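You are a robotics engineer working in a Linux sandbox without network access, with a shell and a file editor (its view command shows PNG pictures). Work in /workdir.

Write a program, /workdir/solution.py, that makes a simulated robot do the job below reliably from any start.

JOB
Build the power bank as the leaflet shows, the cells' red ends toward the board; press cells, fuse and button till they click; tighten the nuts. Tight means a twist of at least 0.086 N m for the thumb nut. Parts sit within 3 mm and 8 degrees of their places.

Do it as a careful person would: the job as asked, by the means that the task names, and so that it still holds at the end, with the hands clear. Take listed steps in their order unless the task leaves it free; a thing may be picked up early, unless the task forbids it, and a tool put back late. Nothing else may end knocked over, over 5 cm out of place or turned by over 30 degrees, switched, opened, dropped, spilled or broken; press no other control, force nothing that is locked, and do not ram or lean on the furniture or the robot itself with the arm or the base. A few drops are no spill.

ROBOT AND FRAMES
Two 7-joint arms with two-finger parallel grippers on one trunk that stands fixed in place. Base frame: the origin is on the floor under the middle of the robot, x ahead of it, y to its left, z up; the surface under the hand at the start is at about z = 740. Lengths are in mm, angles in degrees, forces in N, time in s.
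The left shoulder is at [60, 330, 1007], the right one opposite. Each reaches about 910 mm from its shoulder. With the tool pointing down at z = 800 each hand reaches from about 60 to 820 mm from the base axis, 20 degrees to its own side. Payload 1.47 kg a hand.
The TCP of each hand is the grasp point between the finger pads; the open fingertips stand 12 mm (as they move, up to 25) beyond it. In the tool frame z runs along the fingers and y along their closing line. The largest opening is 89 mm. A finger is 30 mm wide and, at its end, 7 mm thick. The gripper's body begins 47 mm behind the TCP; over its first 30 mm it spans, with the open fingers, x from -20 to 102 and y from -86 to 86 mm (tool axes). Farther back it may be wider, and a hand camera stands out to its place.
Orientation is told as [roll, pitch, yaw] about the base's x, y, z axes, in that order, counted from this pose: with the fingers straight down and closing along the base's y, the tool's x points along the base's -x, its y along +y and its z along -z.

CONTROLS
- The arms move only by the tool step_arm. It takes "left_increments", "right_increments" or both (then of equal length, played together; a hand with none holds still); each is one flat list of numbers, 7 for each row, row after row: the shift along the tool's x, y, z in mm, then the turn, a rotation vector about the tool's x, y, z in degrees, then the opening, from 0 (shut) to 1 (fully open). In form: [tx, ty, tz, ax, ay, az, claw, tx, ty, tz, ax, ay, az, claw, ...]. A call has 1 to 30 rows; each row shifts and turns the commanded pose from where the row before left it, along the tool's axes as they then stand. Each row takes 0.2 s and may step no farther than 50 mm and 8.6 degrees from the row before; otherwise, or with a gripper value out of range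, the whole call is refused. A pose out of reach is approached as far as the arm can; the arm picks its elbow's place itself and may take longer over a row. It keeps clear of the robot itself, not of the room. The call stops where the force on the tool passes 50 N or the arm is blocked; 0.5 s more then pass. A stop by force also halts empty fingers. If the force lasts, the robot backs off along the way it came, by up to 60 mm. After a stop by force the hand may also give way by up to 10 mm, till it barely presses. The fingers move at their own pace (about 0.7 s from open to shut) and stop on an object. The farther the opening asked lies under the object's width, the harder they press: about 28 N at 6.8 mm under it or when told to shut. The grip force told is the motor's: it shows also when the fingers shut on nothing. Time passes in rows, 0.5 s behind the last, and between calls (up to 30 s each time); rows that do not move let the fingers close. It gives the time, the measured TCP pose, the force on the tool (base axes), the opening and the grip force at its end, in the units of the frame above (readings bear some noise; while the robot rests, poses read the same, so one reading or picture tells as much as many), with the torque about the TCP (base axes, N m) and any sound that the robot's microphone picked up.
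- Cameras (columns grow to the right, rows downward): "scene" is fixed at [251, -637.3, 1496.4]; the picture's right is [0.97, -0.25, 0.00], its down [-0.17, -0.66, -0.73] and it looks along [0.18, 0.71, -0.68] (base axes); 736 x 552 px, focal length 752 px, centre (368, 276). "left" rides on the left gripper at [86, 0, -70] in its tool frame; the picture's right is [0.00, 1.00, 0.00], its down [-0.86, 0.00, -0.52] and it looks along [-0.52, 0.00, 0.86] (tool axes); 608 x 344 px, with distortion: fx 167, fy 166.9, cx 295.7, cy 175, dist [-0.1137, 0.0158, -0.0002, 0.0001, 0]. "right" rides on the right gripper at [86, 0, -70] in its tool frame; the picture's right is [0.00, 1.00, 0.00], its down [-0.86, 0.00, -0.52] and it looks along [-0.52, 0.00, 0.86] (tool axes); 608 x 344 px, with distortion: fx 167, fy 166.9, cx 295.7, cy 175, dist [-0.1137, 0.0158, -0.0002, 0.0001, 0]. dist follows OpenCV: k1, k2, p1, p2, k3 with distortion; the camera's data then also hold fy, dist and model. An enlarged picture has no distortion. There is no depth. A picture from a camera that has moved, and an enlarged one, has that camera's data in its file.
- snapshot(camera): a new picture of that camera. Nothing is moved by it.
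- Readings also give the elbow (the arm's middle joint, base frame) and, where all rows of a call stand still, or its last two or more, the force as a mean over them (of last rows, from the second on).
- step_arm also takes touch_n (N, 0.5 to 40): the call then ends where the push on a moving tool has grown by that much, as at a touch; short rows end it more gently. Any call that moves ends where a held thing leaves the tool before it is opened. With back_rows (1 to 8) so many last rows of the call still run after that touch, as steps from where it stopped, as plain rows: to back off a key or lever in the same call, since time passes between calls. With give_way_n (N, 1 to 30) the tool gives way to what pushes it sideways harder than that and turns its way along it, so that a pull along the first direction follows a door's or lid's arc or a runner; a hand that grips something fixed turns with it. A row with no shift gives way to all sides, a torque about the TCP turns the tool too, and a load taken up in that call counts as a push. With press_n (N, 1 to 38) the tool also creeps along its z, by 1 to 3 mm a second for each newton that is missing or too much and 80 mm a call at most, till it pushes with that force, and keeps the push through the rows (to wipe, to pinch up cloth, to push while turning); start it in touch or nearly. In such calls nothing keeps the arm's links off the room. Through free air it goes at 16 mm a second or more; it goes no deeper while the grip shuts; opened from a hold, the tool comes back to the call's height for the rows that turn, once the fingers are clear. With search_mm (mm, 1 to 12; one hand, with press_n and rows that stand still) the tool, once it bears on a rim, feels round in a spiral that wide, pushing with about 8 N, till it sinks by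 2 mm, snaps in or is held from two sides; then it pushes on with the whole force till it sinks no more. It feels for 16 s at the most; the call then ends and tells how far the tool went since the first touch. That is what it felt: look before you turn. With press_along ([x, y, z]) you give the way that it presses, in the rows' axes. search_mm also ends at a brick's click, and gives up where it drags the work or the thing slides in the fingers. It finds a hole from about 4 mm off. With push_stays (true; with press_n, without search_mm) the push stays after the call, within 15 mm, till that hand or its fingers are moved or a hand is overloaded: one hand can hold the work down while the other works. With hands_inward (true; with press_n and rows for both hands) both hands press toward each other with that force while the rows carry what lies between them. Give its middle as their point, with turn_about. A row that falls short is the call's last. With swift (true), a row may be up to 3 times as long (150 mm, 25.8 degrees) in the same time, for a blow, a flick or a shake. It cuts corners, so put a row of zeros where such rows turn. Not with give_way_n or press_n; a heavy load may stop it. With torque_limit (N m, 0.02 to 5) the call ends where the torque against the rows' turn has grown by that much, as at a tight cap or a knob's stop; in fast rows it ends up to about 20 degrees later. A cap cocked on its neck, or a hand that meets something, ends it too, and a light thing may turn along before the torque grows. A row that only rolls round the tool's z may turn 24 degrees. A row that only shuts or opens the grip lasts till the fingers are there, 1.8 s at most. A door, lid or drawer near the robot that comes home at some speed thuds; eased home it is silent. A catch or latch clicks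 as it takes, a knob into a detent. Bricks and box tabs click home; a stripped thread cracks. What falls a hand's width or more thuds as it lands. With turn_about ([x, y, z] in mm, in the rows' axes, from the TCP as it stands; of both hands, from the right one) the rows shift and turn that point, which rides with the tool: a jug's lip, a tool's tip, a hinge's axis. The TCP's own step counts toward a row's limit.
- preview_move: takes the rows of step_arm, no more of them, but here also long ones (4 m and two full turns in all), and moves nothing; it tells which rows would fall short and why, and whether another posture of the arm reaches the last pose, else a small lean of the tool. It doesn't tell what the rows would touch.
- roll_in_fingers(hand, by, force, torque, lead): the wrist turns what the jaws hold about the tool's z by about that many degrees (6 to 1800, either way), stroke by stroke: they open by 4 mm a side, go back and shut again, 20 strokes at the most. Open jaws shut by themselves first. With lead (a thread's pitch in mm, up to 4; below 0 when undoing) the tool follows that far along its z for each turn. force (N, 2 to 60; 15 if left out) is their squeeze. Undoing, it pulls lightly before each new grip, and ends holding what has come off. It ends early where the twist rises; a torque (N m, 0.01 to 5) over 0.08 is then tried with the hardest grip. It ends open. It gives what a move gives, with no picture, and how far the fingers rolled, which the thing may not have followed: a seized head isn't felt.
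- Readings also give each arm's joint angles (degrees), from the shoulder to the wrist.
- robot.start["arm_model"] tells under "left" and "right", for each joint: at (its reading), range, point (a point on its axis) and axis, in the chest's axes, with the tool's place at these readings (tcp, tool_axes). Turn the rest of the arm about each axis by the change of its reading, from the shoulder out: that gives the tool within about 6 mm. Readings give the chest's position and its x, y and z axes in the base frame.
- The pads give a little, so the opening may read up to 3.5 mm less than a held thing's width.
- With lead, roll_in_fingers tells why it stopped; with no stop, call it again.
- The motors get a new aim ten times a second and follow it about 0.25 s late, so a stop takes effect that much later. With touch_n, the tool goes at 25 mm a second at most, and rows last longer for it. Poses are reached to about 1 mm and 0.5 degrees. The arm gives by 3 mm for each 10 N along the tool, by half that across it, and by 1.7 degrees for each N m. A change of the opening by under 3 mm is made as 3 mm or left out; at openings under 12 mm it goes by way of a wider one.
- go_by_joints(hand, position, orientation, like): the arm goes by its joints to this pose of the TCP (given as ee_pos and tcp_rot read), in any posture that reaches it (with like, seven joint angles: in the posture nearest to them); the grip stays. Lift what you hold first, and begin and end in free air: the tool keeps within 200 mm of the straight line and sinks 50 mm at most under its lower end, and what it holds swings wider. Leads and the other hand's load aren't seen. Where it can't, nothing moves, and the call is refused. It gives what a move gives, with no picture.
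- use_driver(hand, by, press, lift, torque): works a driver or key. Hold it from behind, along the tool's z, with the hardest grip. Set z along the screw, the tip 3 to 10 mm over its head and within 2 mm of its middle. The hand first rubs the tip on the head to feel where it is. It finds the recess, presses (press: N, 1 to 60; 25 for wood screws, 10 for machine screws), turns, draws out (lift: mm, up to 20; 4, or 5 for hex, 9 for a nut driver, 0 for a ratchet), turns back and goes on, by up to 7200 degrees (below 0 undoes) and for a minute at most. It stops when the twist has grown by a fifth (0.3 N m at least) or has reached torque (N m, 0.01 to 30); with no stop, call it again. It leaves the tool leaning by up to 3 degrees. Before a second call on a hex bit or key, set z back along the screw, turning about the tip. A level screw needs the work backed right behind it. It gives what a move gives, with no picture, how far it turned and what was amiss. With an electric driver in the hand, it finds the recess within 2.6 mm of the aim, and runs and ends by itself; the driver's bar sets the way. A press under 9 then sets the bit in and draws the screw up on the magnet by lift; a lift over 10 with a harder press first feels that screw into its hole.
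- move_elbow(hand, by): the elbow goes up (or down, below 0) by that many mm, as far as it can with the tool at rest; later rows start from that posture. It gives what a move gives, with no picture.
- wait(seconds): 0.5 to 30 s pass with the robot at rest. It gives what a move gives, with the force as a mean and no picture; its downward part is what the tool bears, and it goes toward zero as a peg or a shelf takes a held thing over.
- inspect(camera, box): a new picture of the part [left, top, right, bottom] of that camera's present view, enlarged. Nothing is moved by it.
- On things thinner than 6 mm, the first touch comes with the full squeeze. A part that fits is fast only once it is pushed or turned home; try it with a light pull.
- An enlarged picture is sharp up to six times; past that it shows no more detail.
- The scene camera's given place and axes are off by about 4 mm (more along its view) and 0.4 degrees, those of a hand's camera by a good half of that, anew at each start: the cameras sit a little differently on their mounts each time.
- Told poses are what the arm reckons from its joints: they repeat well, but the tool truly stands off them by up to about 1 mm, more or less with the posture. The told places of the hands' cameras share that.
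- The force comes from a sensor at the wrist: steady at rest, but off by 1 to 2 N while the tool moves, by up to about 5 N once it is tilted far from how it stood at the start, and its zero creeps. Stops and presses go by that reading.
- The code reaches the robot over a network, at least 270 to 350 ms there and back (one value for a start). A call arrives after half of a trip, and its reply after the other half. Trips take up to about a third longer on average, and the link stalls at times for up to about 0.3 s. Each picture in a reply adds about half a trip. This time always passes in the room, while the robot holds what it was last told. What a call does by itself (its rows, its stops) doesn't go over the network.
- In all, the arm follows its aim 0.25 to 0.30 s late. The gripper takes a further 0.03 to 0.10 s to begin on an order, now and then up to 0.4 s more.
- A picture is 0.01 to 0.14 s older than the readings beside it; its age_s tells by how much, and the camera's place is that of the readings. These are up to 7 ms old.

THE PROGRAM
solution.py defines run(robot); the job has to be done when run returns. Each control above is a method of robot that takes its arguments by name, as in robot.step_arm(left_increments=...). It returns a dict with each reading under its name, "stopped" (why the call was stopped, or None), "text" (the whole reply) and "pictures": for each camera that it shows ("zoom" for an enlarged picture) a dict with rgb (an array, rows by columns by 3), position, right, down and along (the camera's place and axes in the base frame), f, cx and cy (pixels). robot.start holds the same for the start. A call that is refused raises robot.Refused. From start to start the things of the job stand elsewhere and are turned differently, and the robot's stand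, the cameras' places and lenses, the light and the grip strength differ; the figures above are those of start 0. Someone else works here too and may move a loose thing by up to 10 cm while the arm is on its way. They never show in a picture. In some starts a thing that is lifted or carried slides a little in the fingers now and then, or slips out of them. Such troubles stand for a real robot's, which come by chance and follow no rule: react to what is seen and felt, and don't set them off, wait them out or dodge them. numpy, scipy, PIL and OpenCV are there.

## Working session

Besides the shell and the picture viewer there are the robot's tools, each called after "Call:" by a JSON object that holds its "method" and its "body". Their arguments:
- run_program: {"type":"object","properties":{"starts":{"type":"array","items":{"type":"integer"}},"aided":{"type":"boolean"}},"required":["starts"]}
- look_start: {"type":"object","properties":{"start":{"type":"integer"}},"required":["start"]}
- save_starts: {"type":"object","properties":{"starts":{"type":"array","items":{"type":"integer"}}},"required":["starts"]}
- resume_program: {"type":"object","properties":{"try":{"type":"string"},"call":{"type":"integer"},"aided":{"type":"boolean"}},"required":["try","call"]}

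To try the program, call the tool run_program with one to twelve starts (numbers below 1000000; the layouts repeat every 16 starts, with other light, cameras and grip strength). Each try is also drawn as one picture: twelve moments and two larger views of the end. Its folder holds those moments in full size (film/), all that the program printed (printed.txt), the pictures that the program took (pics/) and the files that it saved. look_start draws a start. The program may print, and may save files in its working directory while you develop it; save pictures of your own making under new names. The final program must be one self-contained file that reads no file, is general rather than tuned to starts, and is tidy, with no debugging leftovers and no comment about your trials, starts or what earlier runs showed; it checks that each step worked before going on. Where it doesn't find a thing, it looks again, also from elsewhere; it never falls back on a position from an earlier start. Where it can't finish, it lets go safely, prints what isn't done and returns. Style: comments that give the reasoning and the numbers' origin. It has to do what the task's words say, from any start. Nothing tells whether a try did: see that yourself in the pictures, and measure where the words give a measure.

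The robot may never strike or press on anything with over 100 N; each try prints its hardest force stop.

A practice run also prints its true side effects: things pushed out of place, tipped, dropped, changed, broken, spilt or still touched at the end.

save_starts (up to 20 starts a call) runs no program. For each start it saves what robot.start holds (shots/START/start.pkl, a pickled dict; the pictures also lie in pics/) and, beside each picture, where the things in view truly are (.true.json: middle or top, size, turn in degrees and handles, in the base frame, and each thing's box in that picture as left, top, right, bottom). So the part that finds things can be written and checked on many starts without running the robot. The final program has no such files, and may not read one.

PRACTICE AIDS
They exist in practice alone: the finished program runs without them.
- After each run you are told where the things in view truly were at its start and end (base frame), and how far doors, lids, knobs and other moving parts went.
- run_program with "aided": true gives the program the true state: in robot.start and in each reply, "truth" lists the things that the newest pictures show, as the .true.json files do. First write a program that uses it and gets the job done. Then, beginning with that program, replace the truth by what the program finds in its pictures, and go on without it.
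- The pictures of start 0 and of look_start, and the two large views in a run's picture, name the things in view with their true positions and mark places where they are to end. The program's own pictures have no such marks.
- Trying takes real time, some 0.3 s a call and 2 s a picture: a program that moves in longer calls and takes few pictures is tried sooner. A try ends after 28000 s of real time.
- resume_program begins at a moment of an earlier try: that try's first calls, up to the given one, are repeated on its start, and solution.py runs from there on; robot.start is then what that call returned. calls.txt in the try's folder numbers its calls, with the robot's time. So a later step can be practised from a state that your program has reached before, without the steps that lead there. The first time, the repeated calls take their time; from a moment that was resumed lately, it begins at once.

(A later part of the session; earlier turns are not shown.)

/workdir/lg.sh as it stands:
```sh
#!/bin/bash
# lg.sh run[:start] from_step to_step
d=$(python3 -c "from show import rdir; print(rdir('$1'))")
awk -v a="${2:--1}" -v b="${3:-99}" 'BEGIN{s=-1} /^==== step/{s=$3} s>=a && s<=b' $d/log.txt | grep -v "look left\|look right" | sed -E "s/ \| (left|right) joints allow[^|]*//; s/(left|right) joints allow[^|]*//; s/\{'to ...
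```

Call:
{"method": "run_program", "body": {"starts": [26,27,28,29,31,32,33,34,36,37,38,39]}}

```text
start 26: the program ran to its end; ended at 332 s after 147 calls; force stops 0; side effects: none; picture: runs/033_start26/film.png
truly, at the start (base frame, mm): contact plate middle [378.0, 85.0, 755.0], turned -90.0 degrees; contact plate middle [378.0, 45.0, 755.0], turned -90.0 degrees; contact plate middle [378.0, 5.0, 755.0], turned -90.0 degrees; cell clamp middle [610.0, -180.0, 744.0], turned 91.0 degrees; cell clamp middle [439.0, 131.0, 744.0], turned 9.0 degrees; circuit board middle [484.0, -192.0, 750.0], turned -79.0 degrees; clear cover middle [623.0, 5.0, 756.0], turned -90.0 degrees; blue cell middle [330.0, -44.0, 749.0], turned -34.0 degrees; blue cell middle [698.0, -22.0, 749.0], turned -101.0 degrees; blue cell middle [343.0, 198.0, 749.0], turned -119.0 degrees; blue cell middle [595.0, 240.0, 752.0], turned -173.0 degrees; orange fuse middle [705.0, -182.0, 743.0], turned -66.0 degrees; red button cap middle [549.0, -162.0, 746.0], turned 143.0 degrees; thumb nut middle [306.0, 73.0, 745.0], turned -45.0 degrees; thumb nut middle [357.0, -126.0, 745.0], turned 171.0 degrees; thumb nut middle [590.0, -146.0, 745.0], turned 36.0 degrees
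truly, at the end (base frame, mm): contact plate middle [508.0, -41.0, 762.0], turned -90.0 degrees; contact plate middle [378.0, 45.0, 755.0], turned -90.0 degrees; contact plate middle [378.0, 5.0, 755.0], turned -90.0 degrees; cell clamp middle [610.0, -180.0, 744.0], turned 91.0 degrees; cell clamp middle [439.0, 131.0, 744.0], turned 9.0 degrees; circuit board middle [508.0, -70.0, 764.0], turned -90.0 degrees; clear cover middle [623.0, 5.0, 756.0], turned -90.0 degrees; blue cell middle [330.0, -44.0, 749.0], turned -34.0 degrees; blue cell middle [698.0, -22.0, 749.0], turned -101.0 degrees; blue cell middle [343.0, 198.0, 749.0], turned -119.0 degrees; blue cell middle [595.0, 240.0, 752.0], turned -173.0 degrees; orange fuse middle [525.0, -70.0, 767.0], turned -90.0 degrees; red button cap middle [549.0, -162.0, 746.0], turned 143.0 degrees; thumb nut middle [306.0, 73.0, 745.0], turned -45.0 degrees; thumb nut middle [357.0, -126.0, 745.0], turned 171.0 degrees; thumb nut middle [590.0, -146.0, 745.0], turned 36.0 degrees
contact plate: it slipped out of the fingers
fuse: it slipped out of the fingers
The power bank is built.

start 27: the program ran to its end; ended at 623 s after 267 calls; force stops 1, the hardest at 50 N; side effects: none; picture: runs/033_start27/film.png
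truly, at the start (base frame, mm): contact plate middle [328.0, 185.0, 755.0], turned -90.0 degrees; contact plate middle [328.0, 145.0, 755.0], turned -90.0 degrees; contact plate middle [328.0, 105.0, 755.0], turned -90.0 degrees; cell clamp middle [382.0, -5.0, 744.0], turned 17.0 degrees; cell clamp middle [271.0, 249.0, 744.0], turned 18.0 degrees; circuit board middle [560.0, -64.0, 750.0], turned 97.0 degrees; clear cover middle [573.0, 105.0, 756.0], turned -90.0 degrees; blue cell middle [413.0, 276.0, 754.0], turned -95.0 degrees; blue cell middle [312.0, 262.0, 749.0], turned 50.0 degrees; blue cell middle [582.0, 330.0, 749.0], turned 175.0 degrees; blue cell middle [609.0, 285.0, 749.0], turned 1.0 degrees; orange fuse middle [298.0, 53.0, 743.0], turned 81.0 degrees; red button cap middle [442.0, -78.0, 746.0], turned -69.0 degrees; thumb nut middle [356.0, 60.0, 745.0], turned 104.0 degrees; thumb nut middle [589.0, -131.0, 745.0], turned 155.0 degrees; thumb nut middle [533.0, 134.0, 745.0], turned 172.0 degrees
truly, at the end (base frame, mm): contact plate middle [328.0, 185.0, 755.0], turned -90.0 degrees; contact plate middle [458.0, 59.0, 762.0], turned 90.0 degrees; contact plate middle [328.0, 104.0, 755.0], turned -90.0 degrees; cell clamp middle [382.0, -5.0, 744.0], turned 17.0 degrees; cell clamp middle [271.0, 249.0, 744.0], turned 18.0 degrees; circuit board middle [458.0, 30.0, 764.0], turned -91.0 degrees; clear cover middle [573.0, 105.0, 756.0], turned -90.0 degrees; blue cell middle [413.0, 276.0, 754.0], turned -95.0 degrees; blue cell middle [312.0, 262.0, 749.0], turned 50.0 degrees; blue cell middle [582.0, 330.0, 749.0], turned 175.0 degrees; blue cell middle [609.0, 285.0, 749.0], turned 1.0 degrees; orange fuse middle [475.0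, 30.0, 766.0], turned -91.0 degrees; red button cap middle [442.0, -78.0, 746.0], turned -69.0 degrees; thumb nut middle [356.0, 60.0, 745.0], turned 104.0 degrees; thumb nut middle [589.0, -131.0, 745.0], turned 155.0 degrees; thumb nut middle [533.0, 134.0, 745.0], turned 172.0 degrees
contact plate: it slipped out of the fingers
contact plate: the fingers met something on the way down
contact plate: the left arm stopped: stopped in row 1 (left hand): the force on the tool passed its limit at 50 N (the readings are from after the stop); the commanded pose is now the measured one
contact plate: it slipped out of the fingers
fuse: it slipped out of the fingers
The power bank is built.

start 28: the program ran to its end; ended at 581 s after 250 calls; force stops 0; side effects: none; picture: runs/033_start28/film.png
truly, at the start (base frame, mm): contact plate middle [278.0, 85.0, 755.0], turned -90.0 degrees; contact plate middle [278.0, 45.0, 755.0], turned -90.0 degrees; contact plate middle [278.0, 5.0, 755.0], turned -90.0 degrees; cell clamp middle [598.0, 10.0, 744.0], turned -127.0 degrees; cell clamp middle [379.0, -205.0, 744.0], turned 156.0 degrees; circuit board middle [311.0, -84.0, 750.0], turned -124.0 degrees; clear cover middle [523.0, 5.0, 756.0], turned -90.0 degrees; blue cell middle [582.0, 122.0, 749.0], turned -85.0 degrees; blue cell middle [335.0, -172.0, 749.0], turned -89.0 degrees; blue cell middle [303.0, 145.0, 752.0], turned -82.0 degrees; blue cell middle [242.0, 224.0, 749.0], turned -68.0 degrees; orange fuse middle [452.0, -226.0, 743.0], turned -113.0 degrees; red button cap middle [617.0, -44.0, 746.0], turned 179.0 degrees; thumb nut middle [214.0, -37.0, 745.0], turned 122.0 degrees; thumb nut middle [242.0, 159.0, 745.0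], turned -151.0 degrees; thumb nut middle [237.0, -169.0, 745.0], turned 164.0 degrees
truly, at the end (base frame, mm): contact plate middle [408.0, -41.0, 762.0], turned 90.0 degrees; contact plate middle [278.0, 45.0, 755.0], turned -90.0 degrees; contact plate middle [278.0, 5.0, 755.0], turned -90.0 degrees; cell clamp middle [598.0, 10.0, 744.0], turned -127.0 degrees; cell clamp middle [379.0, -205.0, 744.0], turned 156.0 degrees; circuit board middle [408.0, -70.0, 764.0], turned -90.0 degrees; clear cover middle [524.0, 5.0, 756.0], turned -90.0 degrees; blue cell middle [582.0, 122.0, 749.0], turned -85.0 degrees; blue cell middle [335.0, -172.0, 749.0], turned -89.0 degrees; blue cell middle [301.0, 145.0, 752.0], turned -82.0 degrees; blue cell middle [242.0, 224.0, 749.0], turned -68.0 degrees; orange fuse middle [425.0, -71.0, 766.0], turned -90.0 degrees; red button cap middle [617.0, -44.0, 746.0], turned 179.0 degrees; thumb nut middle [214.0, -37.0, 745.0], turned 122.0 degrees; thumb nut middle [242.0, 159.0, 745.0], turned -151.0 degrees; thumb nut middle [237.0, -169.0, 745.0], turned 164.0 degrees
contact plate: it slipped out of the fingers
fuse: it slipped out of the fingers
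The power bank is built.

start 29: the program ran to its end; ended at 497 s after 231 calls; force stops 0; side effects: none; picture: runs/033_start29/film.png
truly, at the start (base frame, mm): contact plate middle [428.0, 35.0, 755.0], turned -90.0 degrees; contact plate middle [428.0, -5.0, 755.0], turned -90.0 degrees; contact plate middle [428.0, -45.0, 755.0], turned -90.0 degrees; cell clamp middle [620.0, 83.0, 744.0], turned 158.0 degrees; cell clamp middle [487.0, -41.0, 744.0], turned -167.0 degrees; circuit board middle [572.0, -241.0, 750.0], turned -96.0 degrees; clear cover middle [673.0, -45.0, 756.0], turned -90.0 degrees; blue cell middle [374.0, 122.0, 749.0], turned 66.0 degrees; blue cell middle [368.0, 14.0, 749.0], turned 98.0 degrees; blue cell middle [671.0, 154.0, 749.0], turned -117.0 degrees; blue cell middle [755.0, 4.0, 749.0], turned -107.0 degrees; orange fuse middle [609.0, -24.0, 745.0], turned 45.0 degrees; red button cap middle [744.0, -88.0, 746.0], turned -104.0 degrees; thumb nut middle [693.0, -296.0, 745.0], turned 168.0 degrees; thumb nut middle [632.0, -199.0, 745.0], turned -155.0 degrees; thumb nut middle [434.0, -122.0, 745.0], turned 43.0 degrees
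truly, at the end (base frame, mm): contact plate middle [428.0, 35.0, 755.0], turned -90.0 degrees; contact plate middle [558.0, -91.0, 762.0], turned -90.0 degrees; contact plate middle [428.0, -45.0, 755.0], turned -90.0 degrees; cell clamp middle [620.0, 83.0, 744.0], turned 158.0 degrees; cell clamp middle [487.0, -41.0, 744.0], turned -167.0 degrees; circuit board middle [558.0, -120.0, 764.0], turned -90.0 degrees; clear cover middle [673.0, -45.0, 756.0], turned -90.0 degrees; blue cell middle [374.0, 122.0, 749.0], turned 66.0 degrees; blue cell middle [368.0, 14.0, 749.0], turned 98.0 degrees; blue cell middle [671.0, 154.0, 749.0], turned -117.0 degrees; blue cell middle [755.0, 4.0, 749.0], turned -107.0 degrees; orange fuse middle [575.0, -120.0, 767.0], turned -90.0 degrees; red button cap middle [744.0, -88.0, 746.0], turned -104.0 degrees; thumb nut middle [693.0, -296.0, 745.0], turned 168.0 degrees; thumb nut middle [632.0, -199.0, 745.0], turned -155.0 degrees; thumb nut middle [434.0, -122.0, 745.0], turned 43.0 degrees
contact plate: it slipped out of the fingers
contact plate: the fingers did not close on it as they should
contact plate: the fingers did not close on it as they should
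fuse: it slipped out of the fingers
The power bank is built.

start 31: the program ran to its end; ended at 614 s after 269 calls; force stops 1, the hardest at 50 N; side effects: none; picture: runs/033_start31/film.png
truly, at the start (base frame, mm): contact plate middle [278.0, 185.0, 755.0], turned -90.0 degrees; contact plate middle [278.0, 145.0, 755.0], turned -90.0 degrees; contact plate middle [278.0, 105.0, 755.0], turned -90.0 degrees; cell clamp middle [406.0, -83.0, 744.0], turned -111.0 degrees; cell clamp middle [242.0, -119.0, 744.0], turned -70.0 degrees; circuit board middle [596.0, 44.0, 750.0], turned 21.0 degrees; clear cover middle [523.0, 105.0, 756.0], turned -90.0 degrees; blue cell middle [228.0, 125.0, 749.0], turned -89.0 degrees; blue cell middle [235.0, 277.0, 749.0], turned 53.0 degrees; blue cell middle [459.0, 283.0, 754.0], turned -93.0 degrees; blue cell middle [529.0, 284.0, 749.0], turned 39.0 degrees; orange fuse middle [335.0, -133.0, 743.0], turned -154.0 degrees; red button cap middle [353.0, 12.0, 746.0], turned -26.0 degrees; thumb nut middle [238.0, 22.0, 745.0], turned 31.0 degrees; thumb nut middle [355.0, 94.0, 745.0], turned -93.0 degrees; thumb nut middle [609.0, -63.0, 745.0], turned -70.0 degrees
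truly, at the end (base frame, mm): contact plate middle [408.0, 59.0, 762.0], turned -90.0 degrees; contact plate middle [278.0, 145.0, 755.0], turned -90.0 degrees; contact plate middle [278.0, 105.0, 755.0], turned -90.0 degrees; cell clamp middle [406.0, -83.0, 744.0], turned -111.0 degrees; cell clamp middle [242.0, -119.0, 744.0], turned -70.0 degrees; circuit board middle [408.0, 30.0, 764.0], turned -90.0 degrees; clear cover middle [523.0, 105.0, 756.0], turned -90.0 degrees; blue cell middle [228.0, 125.0, 749.0], turned -89.0 degrees; blue cell middle [235.0, 277.0, 749.0], turned 53.0 degrees; blue cell middle [459.0, 283.0, 754.0], turned -93.0 degrees; blue cell middle [529.0, 284.0, 749.0], turned 39.0 degrees; orange fuse middle [425.0, 29.0, 766.0], turned 90.0 degrees; red button cap middle [322.0, -35.0, 747.0], turned -100.0 degrees; thumb nut middle [238.0, 22.0, 745.0], turned 31.0 degrees; thumb nut middle [355.0, 94.0, 745.0], turned -93.0 degrees; thumb nut middle [609.0, -63.0, 745.0], turned -70.0 degrees
contact plate: it slipped out of the fingers
contact plate: the left arm stopped: stopped in row 1 (left hand): the force on the tool passed its limit at 50 N (the readings are from after the stop); the commanded pose is now the measured one
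fuse: it slipped out of the fingers
fuse: the fingers met something on the way down
The power bank is built.

start 32: the program ran to its end; ended at 377 s after 151 calls; force stops 0; side effects: none; picture: runs/033_start32/film.png
truly, at the start (base frame, mm): contact plate middle [278.0, 135.0, 755.0], turned -90.0 degrees; contact plate middle [278.0, 95.0, 755.0], turned -90.0 degrees; contact plate middle [278.0, 55.0, 755.0], turned -90.0 degrees; cell clamp middle [468.0, 178.0, 744.0], turned 154.0 degrees; cell clamp middle [499.0, -167.0, 744.0], turned 146.0 degrees; circuit board middle [386.0, -135.0, 750.0], turned -142.0 degrees; clear cover middle [523.0, 55.0, 756.0], turned -90.0 degrees; blue cell middle [610.0, 182.0, 749.0], turned -16.0 degrees; blue cell middle [385.0, 272.0, 754.0], turned 108.0 degrees; blue cell middle [224.0, 212.0, 749.0], turned 52.0 degrees; blue cell middle [308.0, 184.0, 749.0], turned -11.0 degrees; orange fuse middle [493.0, -107.0, 743.0], turned -41.0 degrees; red button cap middle [345.0, 64.0, 747.0], turned 132.0 degrees; thumb nut middle [320.0, -108.0, 745.0], turned 75.0 degrees; thumb nut middle [264.0, -138.0, 745.0], turned -120.0 degrees; thumb nut middle [262.0, -61.0, 745.0], turned -178.0 degrees
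truly, at the end (base frame, mm): contact plate middle [303.0, -28.0, 741.0], turned 2.0 degrees; contact plate middle [278.0, 95.0, 755.0], turned -90.0 degrees; contact plate middle [278.0, 55.0, 755.0], turned -90.0 degrees; cell clamp middle [468.0, 178.0, 744.0], turned 154.0 degrees; cell clamp middle [499.0, -167.0, 744.0], turned 146.0 degrees; circuit board middle [386.0, -135.0, 750.0], turned -142.0 degrees; clear cover middle [523.0, 55.0, 756.0], turned -90.0 degrees; blue cell middle [610.0, 182.0, 749.0], turned -16.0 degrees; blue cell middle [385.0, 272.0, 754.0], turned 108.0 degrees; blue cell middle [224.0, 212.0, 749.0], turned 52.0 degrees; blue cell middle [308.0, 184.0, 749.0], turned -11.0 degrees; orange fuse middle [493.0, -107.0, 743.0], turned -41.0 degrees; red button cap middle [320.0, 63.0, 746.0], turned 56.0 degrees; thumb nut middle [320.0, -108.0, 745.0], turned 75.0 degrees; thumb nut middle [264.0, -138.0, 745.0], turned -120.0 degrees; thumb nut middle [262.0, -61.0, 745.0], turned -178.0 degrees
contact plate: it slipped out of the fingers
contact plate: the fingers met something on the way down
contact plate: the fingers met something on the way down
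contact plate: the fingers did not close on it as they should
contact plate: the fingers did not close on it as they should
contact plate: the fingers did not close on it as they should
Stopped: the contact plate could not be fitted.
Not done: contact plate, circuit board, fuse.

start 33: the program ran to its end; ended at 542 s after 228 calls; force stops 0; side effects: none; picture: runs/033_start33/film.png
truly, at the start (base frame, mm): contact plate middle [428.0, -15.0, 755.0], turned -90.0 degrees; contact plate middle [428.0, -55.0, 755.0], turned -90.0 degrees; contact plate middle [428.0, -95.0, 755.0], turned -90.0 degrees; cell clamp middle [468.0, -259.0, 744.0], turned 123.0 degrees; cell clamp middle [355.0, -194.0, 744.0], turned 7.0 degrees; circuit board middle [747.0, -258.0, 750.0], turned 26.0 degrees; clear cover middle [673.0, -95.0, 756.0], turned -90.0 degrees; blue cell middle [693.0, 92.0, 749.0], turned 99.0 degrees; blue cell middle [490.0, -55.0, 749.0], turned 80.0 degrees; blue cell middle [530.0, 53.0, 751.0], turned -154.0 degrees; blue cell middle [384.0, 110.0, 749.0], turned -78.0 degrees; orange fuse middle [630.0, -92.0, 743.0], turned 87.0 degrees; red button cap middle [550.0, -305.0, 746.0], turned -113.0 degrees; thumb nut middle [649.0, -225.0, 745.0], turned 90.0 degrees; thumb nut middle [620.0, -340.0, 745.0], turned -78.0 degrees; thumb nut middle [355.0, 0.0, 745.0], turned -25.0 degrees
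truly, at the end (base frame, mm): contact plate middle [428.0, -15.0, 755.0], turned -90.0 degrees; contact plate middle [428.0, -55.0, 755.0], turned -90.0 degrees; contact plate middle [559.0, -141.0, 762.0], turned -90.0 degrees; cell clamp middle [468.0, -259.0, 744.0], turned 123.0 degrees; cell clamp middle [355.0, -194.0, 744.0], turned 7.0 degrees; circuit board middle [559.0, -170.0, 764.0], turned -90.0 degrees; clear cover middle [675.0, -94.0, 756.0], turned -90.0 degrees; blue cell middle [693.0, 92.0, 749.0], turned 99.0 degrees; blue cell middle [474.0, -52.0, 749.0], turned 81.0 degrees; blue cell middle [530.0, 53.0, 751.0], turned -154.0 degrees; blue cell middle [384.0, 110.0, 749.0], turned -78.0 degrees; orange fuse middle [637.0, -92.0, 743.0], turned -23.0 degrees; red button cap middle [550.0, -305.0, 746.0], turned -113.0 degrees; thumb nut middle [649.0, -225.0, 745.0], turned 90.0 degrees; thumb nut middle [620.0, -340.0, 745.0], turned -78.0 degrees; thumb nut middle [355.0, 0.0, 745.0], turned -25.0 degrees
contact plate: it slipped out of the fingers
fuse: it slipped out of the fingers
fuse: the fingers met something on the way down
fuse: the fingers met something on the way down
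fuse: the fingers met something on the way down
fuse: the fingers met something on the way down
fuse: the fingers met something on the way down
fuse: the fingers met something on the way down
fuse: the fingers met something on the way down
fuse: the fingers met something on the way down
Stopped: dev: too many setbacks.
Not done: fuse.

start 34: the program ran to its end; ended at 358 s after 154 calls; force stops 0; side effects: none; picture: runs/033_start34/film.png
truly, at the start (base frame, mm): contact plate middle [378.0, 85.0, 755.0], turned -90.0 degrees; contact plate middle [378.0, 45.0, 755.0], turned -90.0 degrees; contact plate middle [378.0, 5.0, 755.0], turned -90.0 degrees; cell clamp middle [538.0, -150.0, 744.0], turned -114.0 degrees; cell clamp middle [368.0, -191.0, 744.0], turned 167.0 degrees; circuit board middle [397.0, -118.0, 750.0], turned -30.0 degrees; clear cover middle [623.0, 5.0, 756.0], turned -90.0 degrees; blue cell middle [417.0, 144.0, 749.0], turned 33.0 degrees; blue cell middle [338.0, 211.0, 749.0], turned 18.0 degrees; blue cell middle [309.0, 95.0, 749.0], turned -108.0 degrees; blue cell middle [559.0, 205.0, 754.0], turned -90.0 degrees; orange fuse middle [325.0, -124.0, 743.0], turned 0.0 degrees; red button cap middle [608.0, -229.0, 746.0], turned -78.0 degrees; thumb nut middle [326.0, -221.0, 745.0], turned -25.0 degrees; thumb nut middle [515.0, -213.0, 745.0], turned -137.0 degrees; thumb nut middle [465.0, -243.0, 745.0], turned 91.0 degrees
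truly, at the end (base frame, mm): contact plate middle [464.0, -3.0, 747.0], turned -180.0 degrees; contact plate middle [378.0, 45.0, 755.0], turned -90.0 degrees; contact plate middle [378.0, 5.0, 755.0], turned -90.0 degrees; cell clamp middle [538.0, -150.0, 744.0], turned -114.0 degrees; cell clamp middle [368.0, -191.0, 744.0], turned 167.0 degrees; circuit board middle [397.0, -118.0, 750.0], turned -30.0 degrees; clear cover middle [623.0, 5.0, 756.0], turned -90.0 degrees; blue cell middle [417.0, 144.0, 749.0], turned 33.0 degrees; blue cell middle [338.0, 211.0, 749.0], turned 18.0 degrees; blue cell middle [309.0, 95.0, 749.0], turned -108.0 degrees; blue cell middle [559.0, 205.0, 754.0], turned -90.0 degrees; orange fuse middle [325.0, -124.0, 743.0], turned 0.0 degrees; red button cap middle [608.0, -229.0, 746.0], turned -78.0 degrees; thumb nut middle [326.0, -221.0, 745.0], turned -25.0 degrees; thumb nut middle [515.0, -213.0, 745.0], turned -137.0 degrees; thumb nut middle [465.0, -243.0, 745.0], turned 91.0 degrees
contact plate: it slipped out of the fingers
contact plate: it slipped out of the fingers
contact plate: the fingers did not close on it as they should
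contact plate: the fingers did not close on it as they should
contact plate: the fingers did not close on it as they should
contact plate: the fingers met something on the way down
contact plate: the fingers did not close on it as they should
contact plate: the fingers met something on the way down
contact plate: the fingers did not close on it as they should
contact plate: the fingers did not close on it as they should
Stopped: dev: too many setbacks.
Not done: contact plate, circuit board, fuse.

start 36: the program ran to its end; ended at 488 s after 218 calls; force stops 0; side effects: none; picture: runs/033_start36/film.png
truly, at the start (base frame, mm): contact plate middle [278.0, 35.0, 755.0], turned -90.0 degrees; contact plate middle [278.0, -5.0, 755.0], turned -90.0 degrees; contact plate middle [278.0, -45.0, 755.0], turned -90.0 degrees; cell clamp middle [423.0, -217.0, 744.0], turned 65.0 degrees; cell clamp middle [262.0, -150.0, 744.0], turned -5.0 degrees; circuit board middle [612.0, -193.0, 750.0], turned 39.0 degrees; clear cover middle [523.0, -45.0, 756.0], turned -90.0 degrees; blue cell middle [251.0, 93.0, 749.0], turned 178.0 degrees; blue cell middle [247.0, -236.0, 749.0], turned 27.0 degrees; blue cell middle [413.0, 155.0, 754.0], turned -90.0 degrees; blue cell middle [526.0, 130.0, 749.0], turned -51.0 degrees; orange fuse middle [387.0, -269.0, 743.0], turned 38.0 degrees; red button cap middle [463.0, -77.0, 746.0], turned -58.0 degrees; thumb nut middle [315.0, -225.0, 745.0], turned 150.0 degrees; thumb nut middle [540.0, -168.0, 745.0], turned 121.0 degrees; thumb nut middle [615.0, -131.0, 745.0], turned -92.0 degrees
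truly, at the end (base frame, mm): contact plate middle [408.0, -91.0, 762.0], turned -90.0 degrees; contact plate middle [482.0, -295.0, 741.0], turned -177.0 degrees; contact plate middle [278.0, -45.0, 755.0], turned -90.0 degrees; cell clamp middle [423.0, -217.0, 744.0], turned 65.0 degrees; cell clamp middle [262.0, -150.0, 744.0], turned -5.0 degrees; circuit board middle [408.0, -120.0, 764.0], turned -90.0 degrees; clear cover middle [523.0, -45.0, 756.0], turned -90.0 degrees; blue cell middle [251.0, 93.0, 749.0], turned 178.0 degrees; blue cell middle [247.0, -236.0, 749.0], turned 27.0 degrees; blue cell middle [413.0, 155.0, 754.0], turned -90.0 degrees; blue cell middle [526.0, 130.0, 749.0], turned -51.0 degrees; orange fuse middle [425.0, -121.0, 767.0], turned -90.0 degrees; red button cap middle [463.0, -77.0, 746.0], turned -58.0 degrees; thumb nut middle [315.0, -225.0, 745.0], turned 150.0 degrees; thumb nut middle [540.0, -168.0, 745.0], turned 121.0 degrees; thumb nut middle [615.0, -131.0, 745.0], turned -92.0 degrees
contact plate: it slipped out of the fingers
contact plate: it slipped out of the fingers
circuit board: it slipped out of the fingers
fuse: it slipped out of the fingers
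The power bank is built.

start 37: the program ran to its end; ended at 364 s after 147 calls; force stops 0; side effects: none; picture: runs/033_start37/film.png
truly, at the start (base frame, mm): contact plate middle [278.0, 135.0, 755.0], turned -90.0 degrees; contact plate middle [278.0, 95.0, 755.0], turned -90.0 degrees; contact plate middle [278.0, 55.0, 755.0], turned -90.0 degrees; cell clamp middle [588.0, 70.0, 744.0], turned 172.0 degrees; cell clamp middle [622.0, -13.0, 744.0], turned 92.0 degrees; circuit board middle [334.0, -156.0, 750.0], turned 110.0 degrees; clear cover middle [523.0, 55.0, 756.0], turned -90.0 degrees; blue cell middle [571.0, 230.0, 749.0], turned -60.0 degrees; blue cell middle [365.0, 255.0, 754.0], turned -90.0 degrees; blue cell middle [413.0, 255.0, 754.0], turned -90.0 degrees; blue cell middle [242.0, 238.0, 749.0], turned -84.0 degrees; orange fuse middle [540.0, -175.0, 743.0], turned 12.0 degrees; red button cap middle [295.0, -29.0, 746.0], turned -42.0 degrees; thumb nut middle [318.0, -80.0, 745.0], turned -86.0 degrees; thumb nut middle [472.0, -1.0, 745.0], turned 137.0 degrees; thumb nut middle [338.0, 121.0, 745.0], turned 88.0 degrees
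truly, at the end (base frame, mm): contact plate middle [339.0, 92.0, 741.0], turned -68.0 degrees; contact plate middle [278.0, 95.0, 755.0], turned -90.0 degrees; contact plate middle [278.0, 55.0, 755.0], turned -90.0 degrees; cell clamp middle [588.0, 70.0, 744.0], turned 172.0 degrees; cell clamp middle [622.0, -13.0, 744.0], turned 92.0 degrees; circuit board middle [334.0, -156.0, 750.0], turned 110.0 degrees; clear cover middle [523.0, 55.0, 756.0], turned -90.0 degrees; blue cell middle [571.0, 230.0, 749.0], turned -60.0 degrees; blue cell middle [365.0, 255.0, 754.0], turned -90.0 degrees; blue cell middle [413.0, 255.0, 754.0], turned -90.0 degrees; blue cell middle [242.0, 238.0, 749.0], turned -84.0 degrees; orange fuse middle [540.0, -175.0, 743.0], turned 12.0 degrees; red button cap middle [295.0, -29.0, 746.0], turned -42.0 degrees; thumb nut middle [318.0, -80.0, 745.0], turned -86.0 degrees; thumb nut middle [472.0, -1.0, 745.0], turned 137.0 degrees; thumb nut middle [339.0, 125.0, 745.0], turned 89.0 degrees
contact plate: it slipped out of the fingers
contact plate: the fingers did not close on it as they should
contact plate: the right arm stopped: stopped in row 1 (right hand): the held thing left the tool; the commanded pose is now the measured one
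contact plate: the fingers did not close on it as they should
contact plate: the fingers did not close on it as they should
contact plate: the fingers met something on the way down
contact plate: the fingers met something on the way down
contact plate: the right arm stopped: stopped in row 1 (right hand): the held thing left the tool; the commanded pose is now the measured one
Stopped: the contact plate could not be fitted.
Not done: contact plate, circuit board, fuse.

start 38: the program ran to its end; ended at 379 s after 148 calls; force stops 0; side effects: none; picture: runs/033_start38/film.png
truly, at the start (base frame, mm): contact plate middle [428.0, 85.0, 755.0], turned -90.0 degrees; contact plate middle [428.0, 45.0, 755.0], turned -90.0 degrees; contact plate middle [428.0, 5.0, 755.0], turned -90.0 degrees; cell clamp middle [488.0, 122.0, 744.0], turned -116.0 degrees; cell clamp middle [460.0, -66.0, 744.0], turned -110.0 degrees; circuit board middle [487.0, -201.0, 750.0], turned -157.0 degrees; clear cover middle [673.0, 5.0, 756.0], turned -90.0 degrees; blue cell middle [368.0, 137.0, 749.0], turned 86.0 degrees; blue cell middle [488.0, 20.0, 749.0], turned 60.0 degrees; blue cell middle [720.0, 165.0, 749.0], turned 19.0 degrees; blue cell middle [692.0, 222.0, 749.0], turned -156.0 degrees; orange fuse middle [736.0, -58.0, 743.0], turned 154.0 degrees; red button cap middle [696.0, -142.0, 746.0], turned 16.0 degrees; thumb nut middle [663.0, -198.0, 745.0], turned 171.0 degrees; thumb nut middle [555.0, -176.0, 745.0], turned -76.0 degrees; thumb nut middle [619.0, 120.0, 745.0], turned 19.0 degrees
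truly, at the end (base frame, mm): contact plate middle [503.0, 53.0, 741.0], turned 180.0 degrees; contact plate middle [428.0, 45.0, 755.0], turned -90.0 degrees; contact plate middle [428.0, 5.0, 755.0], turned -90.0 degrees; cell clamp middle [488.0, 122.0, 744.0], turned -116.0 degrees; cell clamp middle [460.0, -66.0, 744.0], turned -110.0 degrees; circuit board middle [487.0, -201.0, 750.0], turned -157.0 degrees; clear cover middle [673.0, 5.0, 756.0], turned -90.0 degrees; blue cell middle [368.0, 137.0, 749.0], turned 86.0 degrees; blue cell middle [476.0, 24.0, 749.0], turned 77.0 degrees; blue cell middle [720.0, 165.0, 749.0], turned 19.0 degrees; blue cell middle [692.0, 222.0, 749.0], turned -156.0 degrees; orange fuse middle [736.0, -58.0, 743.0], turned 154.0 degrees; red button cap middle [696.0, -142.0, 746.0], turned 16.0 degrees; thumb nut middle [663.0, -198.0, 745.0], turned 171.0 degrees; thumb nut middle [555.0, -176.0, 745.0], turned -76.0 degrees; thumb nut middle [619.0, 120.0, 745.0], turned 19.0 degrees
contact plate: it slipped out of the fingers
contact plate: the fingers met something on the way down
contact plate: the fingers met something on the way down
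contact plate: the fingers did not close on it as they should
contact plate: the fingers met something on the way down
contact plate: the fingers met something on the way down
contact plate: the fingers met something on the way down
contact plate: the fingers met something on the way down
contact plate: the fingers met something on the way down
contact plate: the fingers met something on the way down
Stopped: dev: too many setbacks.
Not done: contact plate, circuit board, fuse.

start 39: the program ran to its end; ended at 585 s after 269 calls; force stops 0; side effects: none; picture: runs/033_start39/film.png
truly, at the start (base frame, mm): contact plate middle [428.0, 85.0, 755.0], turned -90.0 degrees; contact plate middle [428.0, 45.0, 755.0], turned -90.0 degrees; contact plate middle [428.0, 5.0, 755.0], turned -90.0 degrees; cell clamp middle [390.0, 218.0, 744.0], turned 28.0 degrees; cell clamp middle [499.0, -90.0, 744.0], turned -163.0 degrees; circuit board middle [468.0, -216.0, 750.0], turned -65.0 degrees; clear cover middle [673.0, 5.0, 756.0], turned -90.0 degrees; blue cell middle [394.0, 145.0, 749.0], turned -58.0 degrees; blue cell middle [710.0, 165.0, 749.0], turned 127.0 degrees; blue cell middle [482.0, 103.0, 749.0], turned -97.0 degrees; blue cell middle [615.0, -48.0, 749.0], turned 101.0 degrees; orange fuse middle [411.0, -208.0, 743.0], turned -6.0 degrees; red button cap middle [364.0, 57.0, 746.0], turned 10.0 degrees; thumb nut middle [529.0, -236.0, 745.0], turned 119.0 degrees; thumb nut middle [397.0, -66.0, 745.0], turned -114.0 degrees; thumb nut middle [391.0, -132.0, 745.0], turned -65.0 degrees
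truly, at the end (base frame, mm): contact plate middle [558.0, -41.0, 762.0], turned -90.0 degrees; contact plate middle [428.0, 45.0, 755.0], turned -90.0 degrees; contact plate middle [428.0, 5.0, 755.0], turned -90.0 degrees; cell clamp middle [390.0, 218.0, 744.0], turned 28.0 degrees; cell clamp middle [499.0, -90.0, 744.0], turned -163.0 degrees; circuit board middle [557.0, -70.0, 764.0], turned -90.0 degrees; clear cover middle [680.0, 6.0, 756.0], turned -89.0 degrees; blue cell middle [394.0, 145.0, 749.0], turned -58.0 degrees; blue cell middle [710.0, 165.0, 749.0], turned 127.0 degrees; blue cell middle [482.0, 103.0, 749.0], turned -97.0 degrees; blue cell middle [614.0, -48.0, 749.0], turned 101.0 degrees; orange fuse middle [574.0, -71.0, 767.0], turned -90.0 degrees; red button cap middle [364.0, 57.0, 746.0], turned 10.0 degrees; thumb nut middle [529.0, -236.0, 745.0], turned 119.0 degrees; thumb nut middle [397.0, -66.0, 745.0], turned -114.0 degrees; thumb nut middle [391.0, -132.0, 745.0], turned -65.0 degrees
contact plate: it slipped out of the fingers
contact plate: the fingers did not close on it as they should
contact plate: the fingers did not close on it as they should
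contact plate: the fingers met something on the way down
contact plate: the fingers did not close on it as they should
fuse: it slipped out of the fingers
fuse: it did not click
The power bank is built.
```

```bash
cd /workdir; for d in runs/033*; do echo $d $(grep -E "fuse sank" $d/log.txt | awk '{print $4}') '| inhand y' $(grep "in hand" $d/log.txt | sed 's/.*\] \[//' | awk '{print $2}') '| drags' $(grep -c "@ drag" $d/log.txt); done; cat > pl.sh <<'E'
W=${W:-170} ./lg.sh $1 ${2:-0} ${3:-20} | awk '/@ plan/{p=$0;next} /@ (spot|measure)/{if($0!=last){print}; last=$0; next} /^#/{ if(p){print p;p=""}; if($0~/TOUCH|heard|stopped|press_n/ || prevT) print; prevT=($0~/ T3 /); next} {print}' | sed 's/ | stopped in row [0-9]* ([a-z]* hand)//; s/.press_along.: \[[^]]*\]//; s/J3 -\?[0-9]* J7 -\?[0-9]*//' | cut -c1-${W:-170}
E
chmod +x pl.sh; ./pl.sh 33:32 | tail -n +8 | head -90
```

```text
runs/033_start26 1.95 | inhand y 0.02 -0.34 0.09 | drags 0
runs/033_start27 1.94 | inhand y -0.03 -0.06 -0.06 | drags 2
runs/033_start28 0.47 0.3 0.21 0.99 2.01 | inhand y 0.21 -0.13 0.02 0.05 0.04 0.03 0.01 | drags 2
runs/033_start29 1.79 | inhand y 0.02 0.05 -0.17 | drags 1
runs/033_start31 0.88 0.47 1.19 2.18 | inhand y 0.12 0.1 -0.06 -0.01 -0.02 0.01 | drags 4
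runs/033_start32 | inhand y | drags 3
runs/033_start33 | inhand y -0.05 -0.07 | drags 1
runs/033_start34 | inhand y | drags 0
runs/033_start36 0.97 1.26 | inhand y -0.21 -0.41 0.11 0.13 | drags 0
runs/033_start37 | inhand y | drags 2
runs/033_start38 | inhand y | drags 0
runs/033_start39 1.62 | inhand y 0.34 0. 0.21 | drags 1
INJECTED DROP contact plate [347.33  43.84 739.6 ]
  @ SETBACK it slipped out of the fingers 
  @ spot contact plate [340.71  40.54 740.95  83.37  40.11  40.1 ] 0.54 [d004]
  @ spot contact plate [340.71  40.54 740.95  83.37  40.11  40.1 ] 0.54 [d005]
  @ plan right shift 8.69 27.2 [321.98  17.1  765.44] -128.62 [d006]
  @ measure [341.03  41.35 743.95  66.95  32.87  43.96] [341.01  41.39 743.95  66.95  32.87  43.95] 0.7 0.87 [d007]
  @ plan right turn 7.0 54.6 [327.66  52.23 761.78] -38.29 [d008]
  @ measure [340.97  41.12 743.86  66.78  32.28  44.3 ] [340.95  41.11 743.87  66.79  32.27  44.28] 0.69 0.5 [d009]
  @ plan right turn 3.33 52.2 [327.42  51.93 761.57] -38.52 [d010]
#60 t149.3 r 17 T3 [324.7 54.0 776.8] [-0.2 -18.0 -38.4] F [0.1 -0.3 0.4] w 52.3 : TOUCH
  @ SETBACK the fingers met something on the way down 
#61 t150.8 r 3  [323.3 54.0 827.1] [-0.1 -18.0 -38.4] F [0.3 -0.1 -0.7] w 52.1  
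  @ spot contact plate [340.53  40.77 740.98  83.35  40.18  40.18] 0.55 [d011]
  @ spot contact plate [340.53  40.77 740.98  83.35  40.18  40.18] 0.55 [d012]
  @ plan right shift 8.03 27.2 [321.85  17.3  765.46] -128.52 [d013]
  @ measure [340.57  40.72 740.75  83.33  40.22  40.2 ] [340.55  40.64 740.75  83.33  40.21  40.19] 0.49 0.86 [d014]
  @ plan right shift 8.03 27.2 [321.88  17.17 765.24] -128.49 [d015]
#69 t171.8 r 15 T3 [322.5 16.2 767.7] [0.0 -0.2 -128.3] F [0.3 -0.1 0.0] w 27.6 : TOUCH
  @ SETBACK the fingers met something on the way down 
#70 t173.3 r 3  [322.4 15.9 824.6] [0.1 0.0 -128.3] F [0.3 -0.2 -0.1] w 27.6  
  @ spot contact plate [340.9   41.35 744.06  66.66  32.79  43.98] 0.67 [d016]
  @ spot contact plate [340.9   41.35 744.06  66.66  32.79  43.98] 0.67 [d017]
  @ plan right turn 9.34 52.2 [327.49  52.25 761.8 ] -38.27 [d018]
  @ measure [340.79  41.25 743.72  66.98  32.46  44.12] [340.76  41.25 743.74  66.99  32.45  44.11] 0.68 0.53 [d019]
  @ drag [340.76  41.25 743.74  66.99  32.45  44.11] [335.56  11.7  743.74  66.99  32.45  44.11] [340.76  41.25 773.45] -120.0 
  @ plan right shift 6.33 27.2 [343.16  35.96 767.02] -178.59 [d034]
#79 t196.6 r 2 {'press_n': 6 } [341.3 41.6 769.9] [0.2 0.1 -119.8] F [-0.4 -1.8 7.0] w 0.0 J
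#80 t199.3 r 9 {'press_n': 6 } [336.9 12.7 767.1] [0.1 0.2 -119.8] F [0.2 1.7 5.5] w 0.0  
  @ spot contact plate [337.91  19.38 741.44  83.08  40.98  40.94] 0.65 [d035]
  @ spot contact plate [337.91  19.38 741.44  83.08  40.98  40.94] 0.65 [d036]
  @ plan right shift 5.53 33.0 [319.66  -4.42 765.93] -127.51 [d037]
  @ measure [337.93  19.45 741.32  83.06  41.01  40.93] [337.95  19.49 741.33  83.06  41.01  40.93] 0.68 0.82 [d038]
  @ plan right shift 5.52 33.0 [319.71  -4.3  765.84] -127.5 [d039]
#90 t221.4 r 1  [320.3 -4.7 766.0] [-0.1 0.1 -127.5] F [0.1 -0.1 0.0] w 23.5  
  @ set down [310.   -30.   741.15  68.08  71.12  71.12] 
#93 t230.3 r 21 T3 [311.3 -60.7 766.0] [-0.1 0.1 -87.6] F [0.0 0.1 -0.2] w 23.5 : TOUCH
#94 t231.6 r 1  [311.2 -60.8 765.9] [-0.1 0.2 -87.6] F [0.0 0.0 -0.2] w 31.9  
  @ spot contact plate [310.5  -30.37 741.29  68.01  71.1   71.19] 0.66 [d040]
  @ spot contact plate [310.5  -30.37 741.29  68.01  71.1   71.19] 0.66 [d041]
  @ plan right turn 0.53 58.0 [299.49 -30.86 763.47] 2.55 
  @ measure [310.5  -30.4  741.48  67.58  70.56  71.51] [310.46 -30.4  741.54  67.52  70.5   71.54] 0.82 0.85 [d042]
  @ plan right turn 0.53 58.0 [299.16 -30.91 763.57] 2.51 
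#104 t255.5 r 1  [300.7 -30.8 766.7] [0.3 -1.0 2.3] F [0.0 -1.2 7.8] w 0.0  
  @ SETBACK the fingers did not close on it as they should 
  @ spot contact plate [311.52 -33.01 741.72  68.72  70.04  70.12] 0.66 [d043]
  @ spot contact plate [311.52 -33.01 741.72  68.72  70.04  70.12] 0.66 [d044]
  @ plan right turn 2.93 54.6 [300.5  -33.22 763.9 ] 1.09 [d045]
  @ measure [311.32 -33.18 741.32  68.24  69.57  70.43] [311.3  -33.19 741.35  68.2   69.52  70.46] 0.82 0.85 [d046]
  @ drag [311.3  -33.19 741.35  68.2   69.52  70.46] [308.69 -18.42 741.35  68.2   69.52  70.46] [311.3  -33.19 767.56] -135.0 
  @ plan right turn 0.83 54.6 [306.48 -39.46 763.39] -48.89 
#114 t289.0 r 19 T3 [311.5 -32.9 767.2] [-0.1 0.0 -134.7] F [0.5 -0.4 0.2] w 0.0 : TOUCH
#115 t290.3 r 2 {'press_n': 6 } [312.0 -32.5 766.9] [-0.1 0.2 -134.6] F [-1.2 -0.4 8.0] w 0.0 
#116 t292.2 r 5 {'press_n': 6 } [309.8 -18.4 766.9] [0.0 0.2 -134.7] F [0.8 -2.1 6.3] w 0.0 J
  @ spot contact plate [309.78 -18.85 741.37  68.73  70.    70.1 ] 0.67 [d048]
  @ spot contact plate [309.78 -18.85 741.37  68.73  70.    70.1 ] 0.67 [d049]
  @ plan right turn 0.51 58.0 [298.75 -19.06 763.55] 1.06 
  @ measure [309.69 -19.26 741.23  68.28  69.46  70.4 ] [309.64 -19.27 741.29  68.23  69.4   70.44] 0.81 0.85 [d050]
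  @ plan right turn 0.51 58.0 [298.33 -19.48 763.32] 1.01 
#126 t315.0 r 1  [299.4 -19.5 767.0] [0.0 -1.2 0.9] F [0.2 -1.1 7.0] w 0.0  
  @ SETBACK the fingers did not close on it as they should 
  @ spot contact plate [310.43 -15.94 741.3   68.33  70.62  70.7 ] 0.69 [d051]
  @ spot contact plate [310.43 -15.94 741.3   68.33  70.62  70.7 ] 0.69 [d052]
  @ plan right turn 2.91 54.6 [299.41 -16.3  763.47] 1.89 [d053]
  @ measure [310.41 -15.89 741.37  67.86  70.07  71.05] [310.38 -15.89 741.42  67.81  70.01  71.09] 0.81 0.84 [d054]
  @ drag [310.38 -15.89 741.42  67.81  70.01  71.09] [317.88 -28.88 741.42  67.81  70.01  71.09] [310.38 -15.89 767.66] -135.0 
  @ plan right turn 0.29 58.0 [300.21 -22.24 763.45] -48.13 
#136 t346.3 r 19 T3 [311.3 -16.6 767.1] [-0.1 -0.1 -134.9] F [0.4 0.0 0.4] w 0.0 : TOUCH
#137 t347.5 r 2 {'press_n': 6 } [311.8 -15.8 767.1] [0.0 0.1 -134.9] F [-0.2 -1.1 6.5] w 0.0 
#138 t349.4 r 5 {'press_n': 6 } [318.7 -27.8 767.0] [-0.1 0.2 -134.9] F [-0.5 1.8 5.6] w 0
  @ spot contact plate [317.67 -27.66 741.06  68.33  70.62  70.69] 0.69 [d059]
  @ spot contact plate [317.67 -27.66 741.06  68.33  70.62  70.69] 0.69 [d060]
  @ plan right shift 4.09 33.0 [317.64 -27.65 765.55] -88.13 [d061]
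  @ measure [317.46 -27.67 741.23  68.19  70.79  70.54] [317.4  -27.66 741.27  68.18  70.79  70.51] 0.75 0.87 [d062]
  @ plan right shift 4.09 33.0 [317.4  -27.56 765.75] -88.09 [d063]
#148 t369.6 r 1  [318.0 -28.3 767.1] [-0.1 0.0 -88.4] F [0.4 0.3 1.8] w 0.0  
  @ SETBACK the fingers did not close on it as they should 
```

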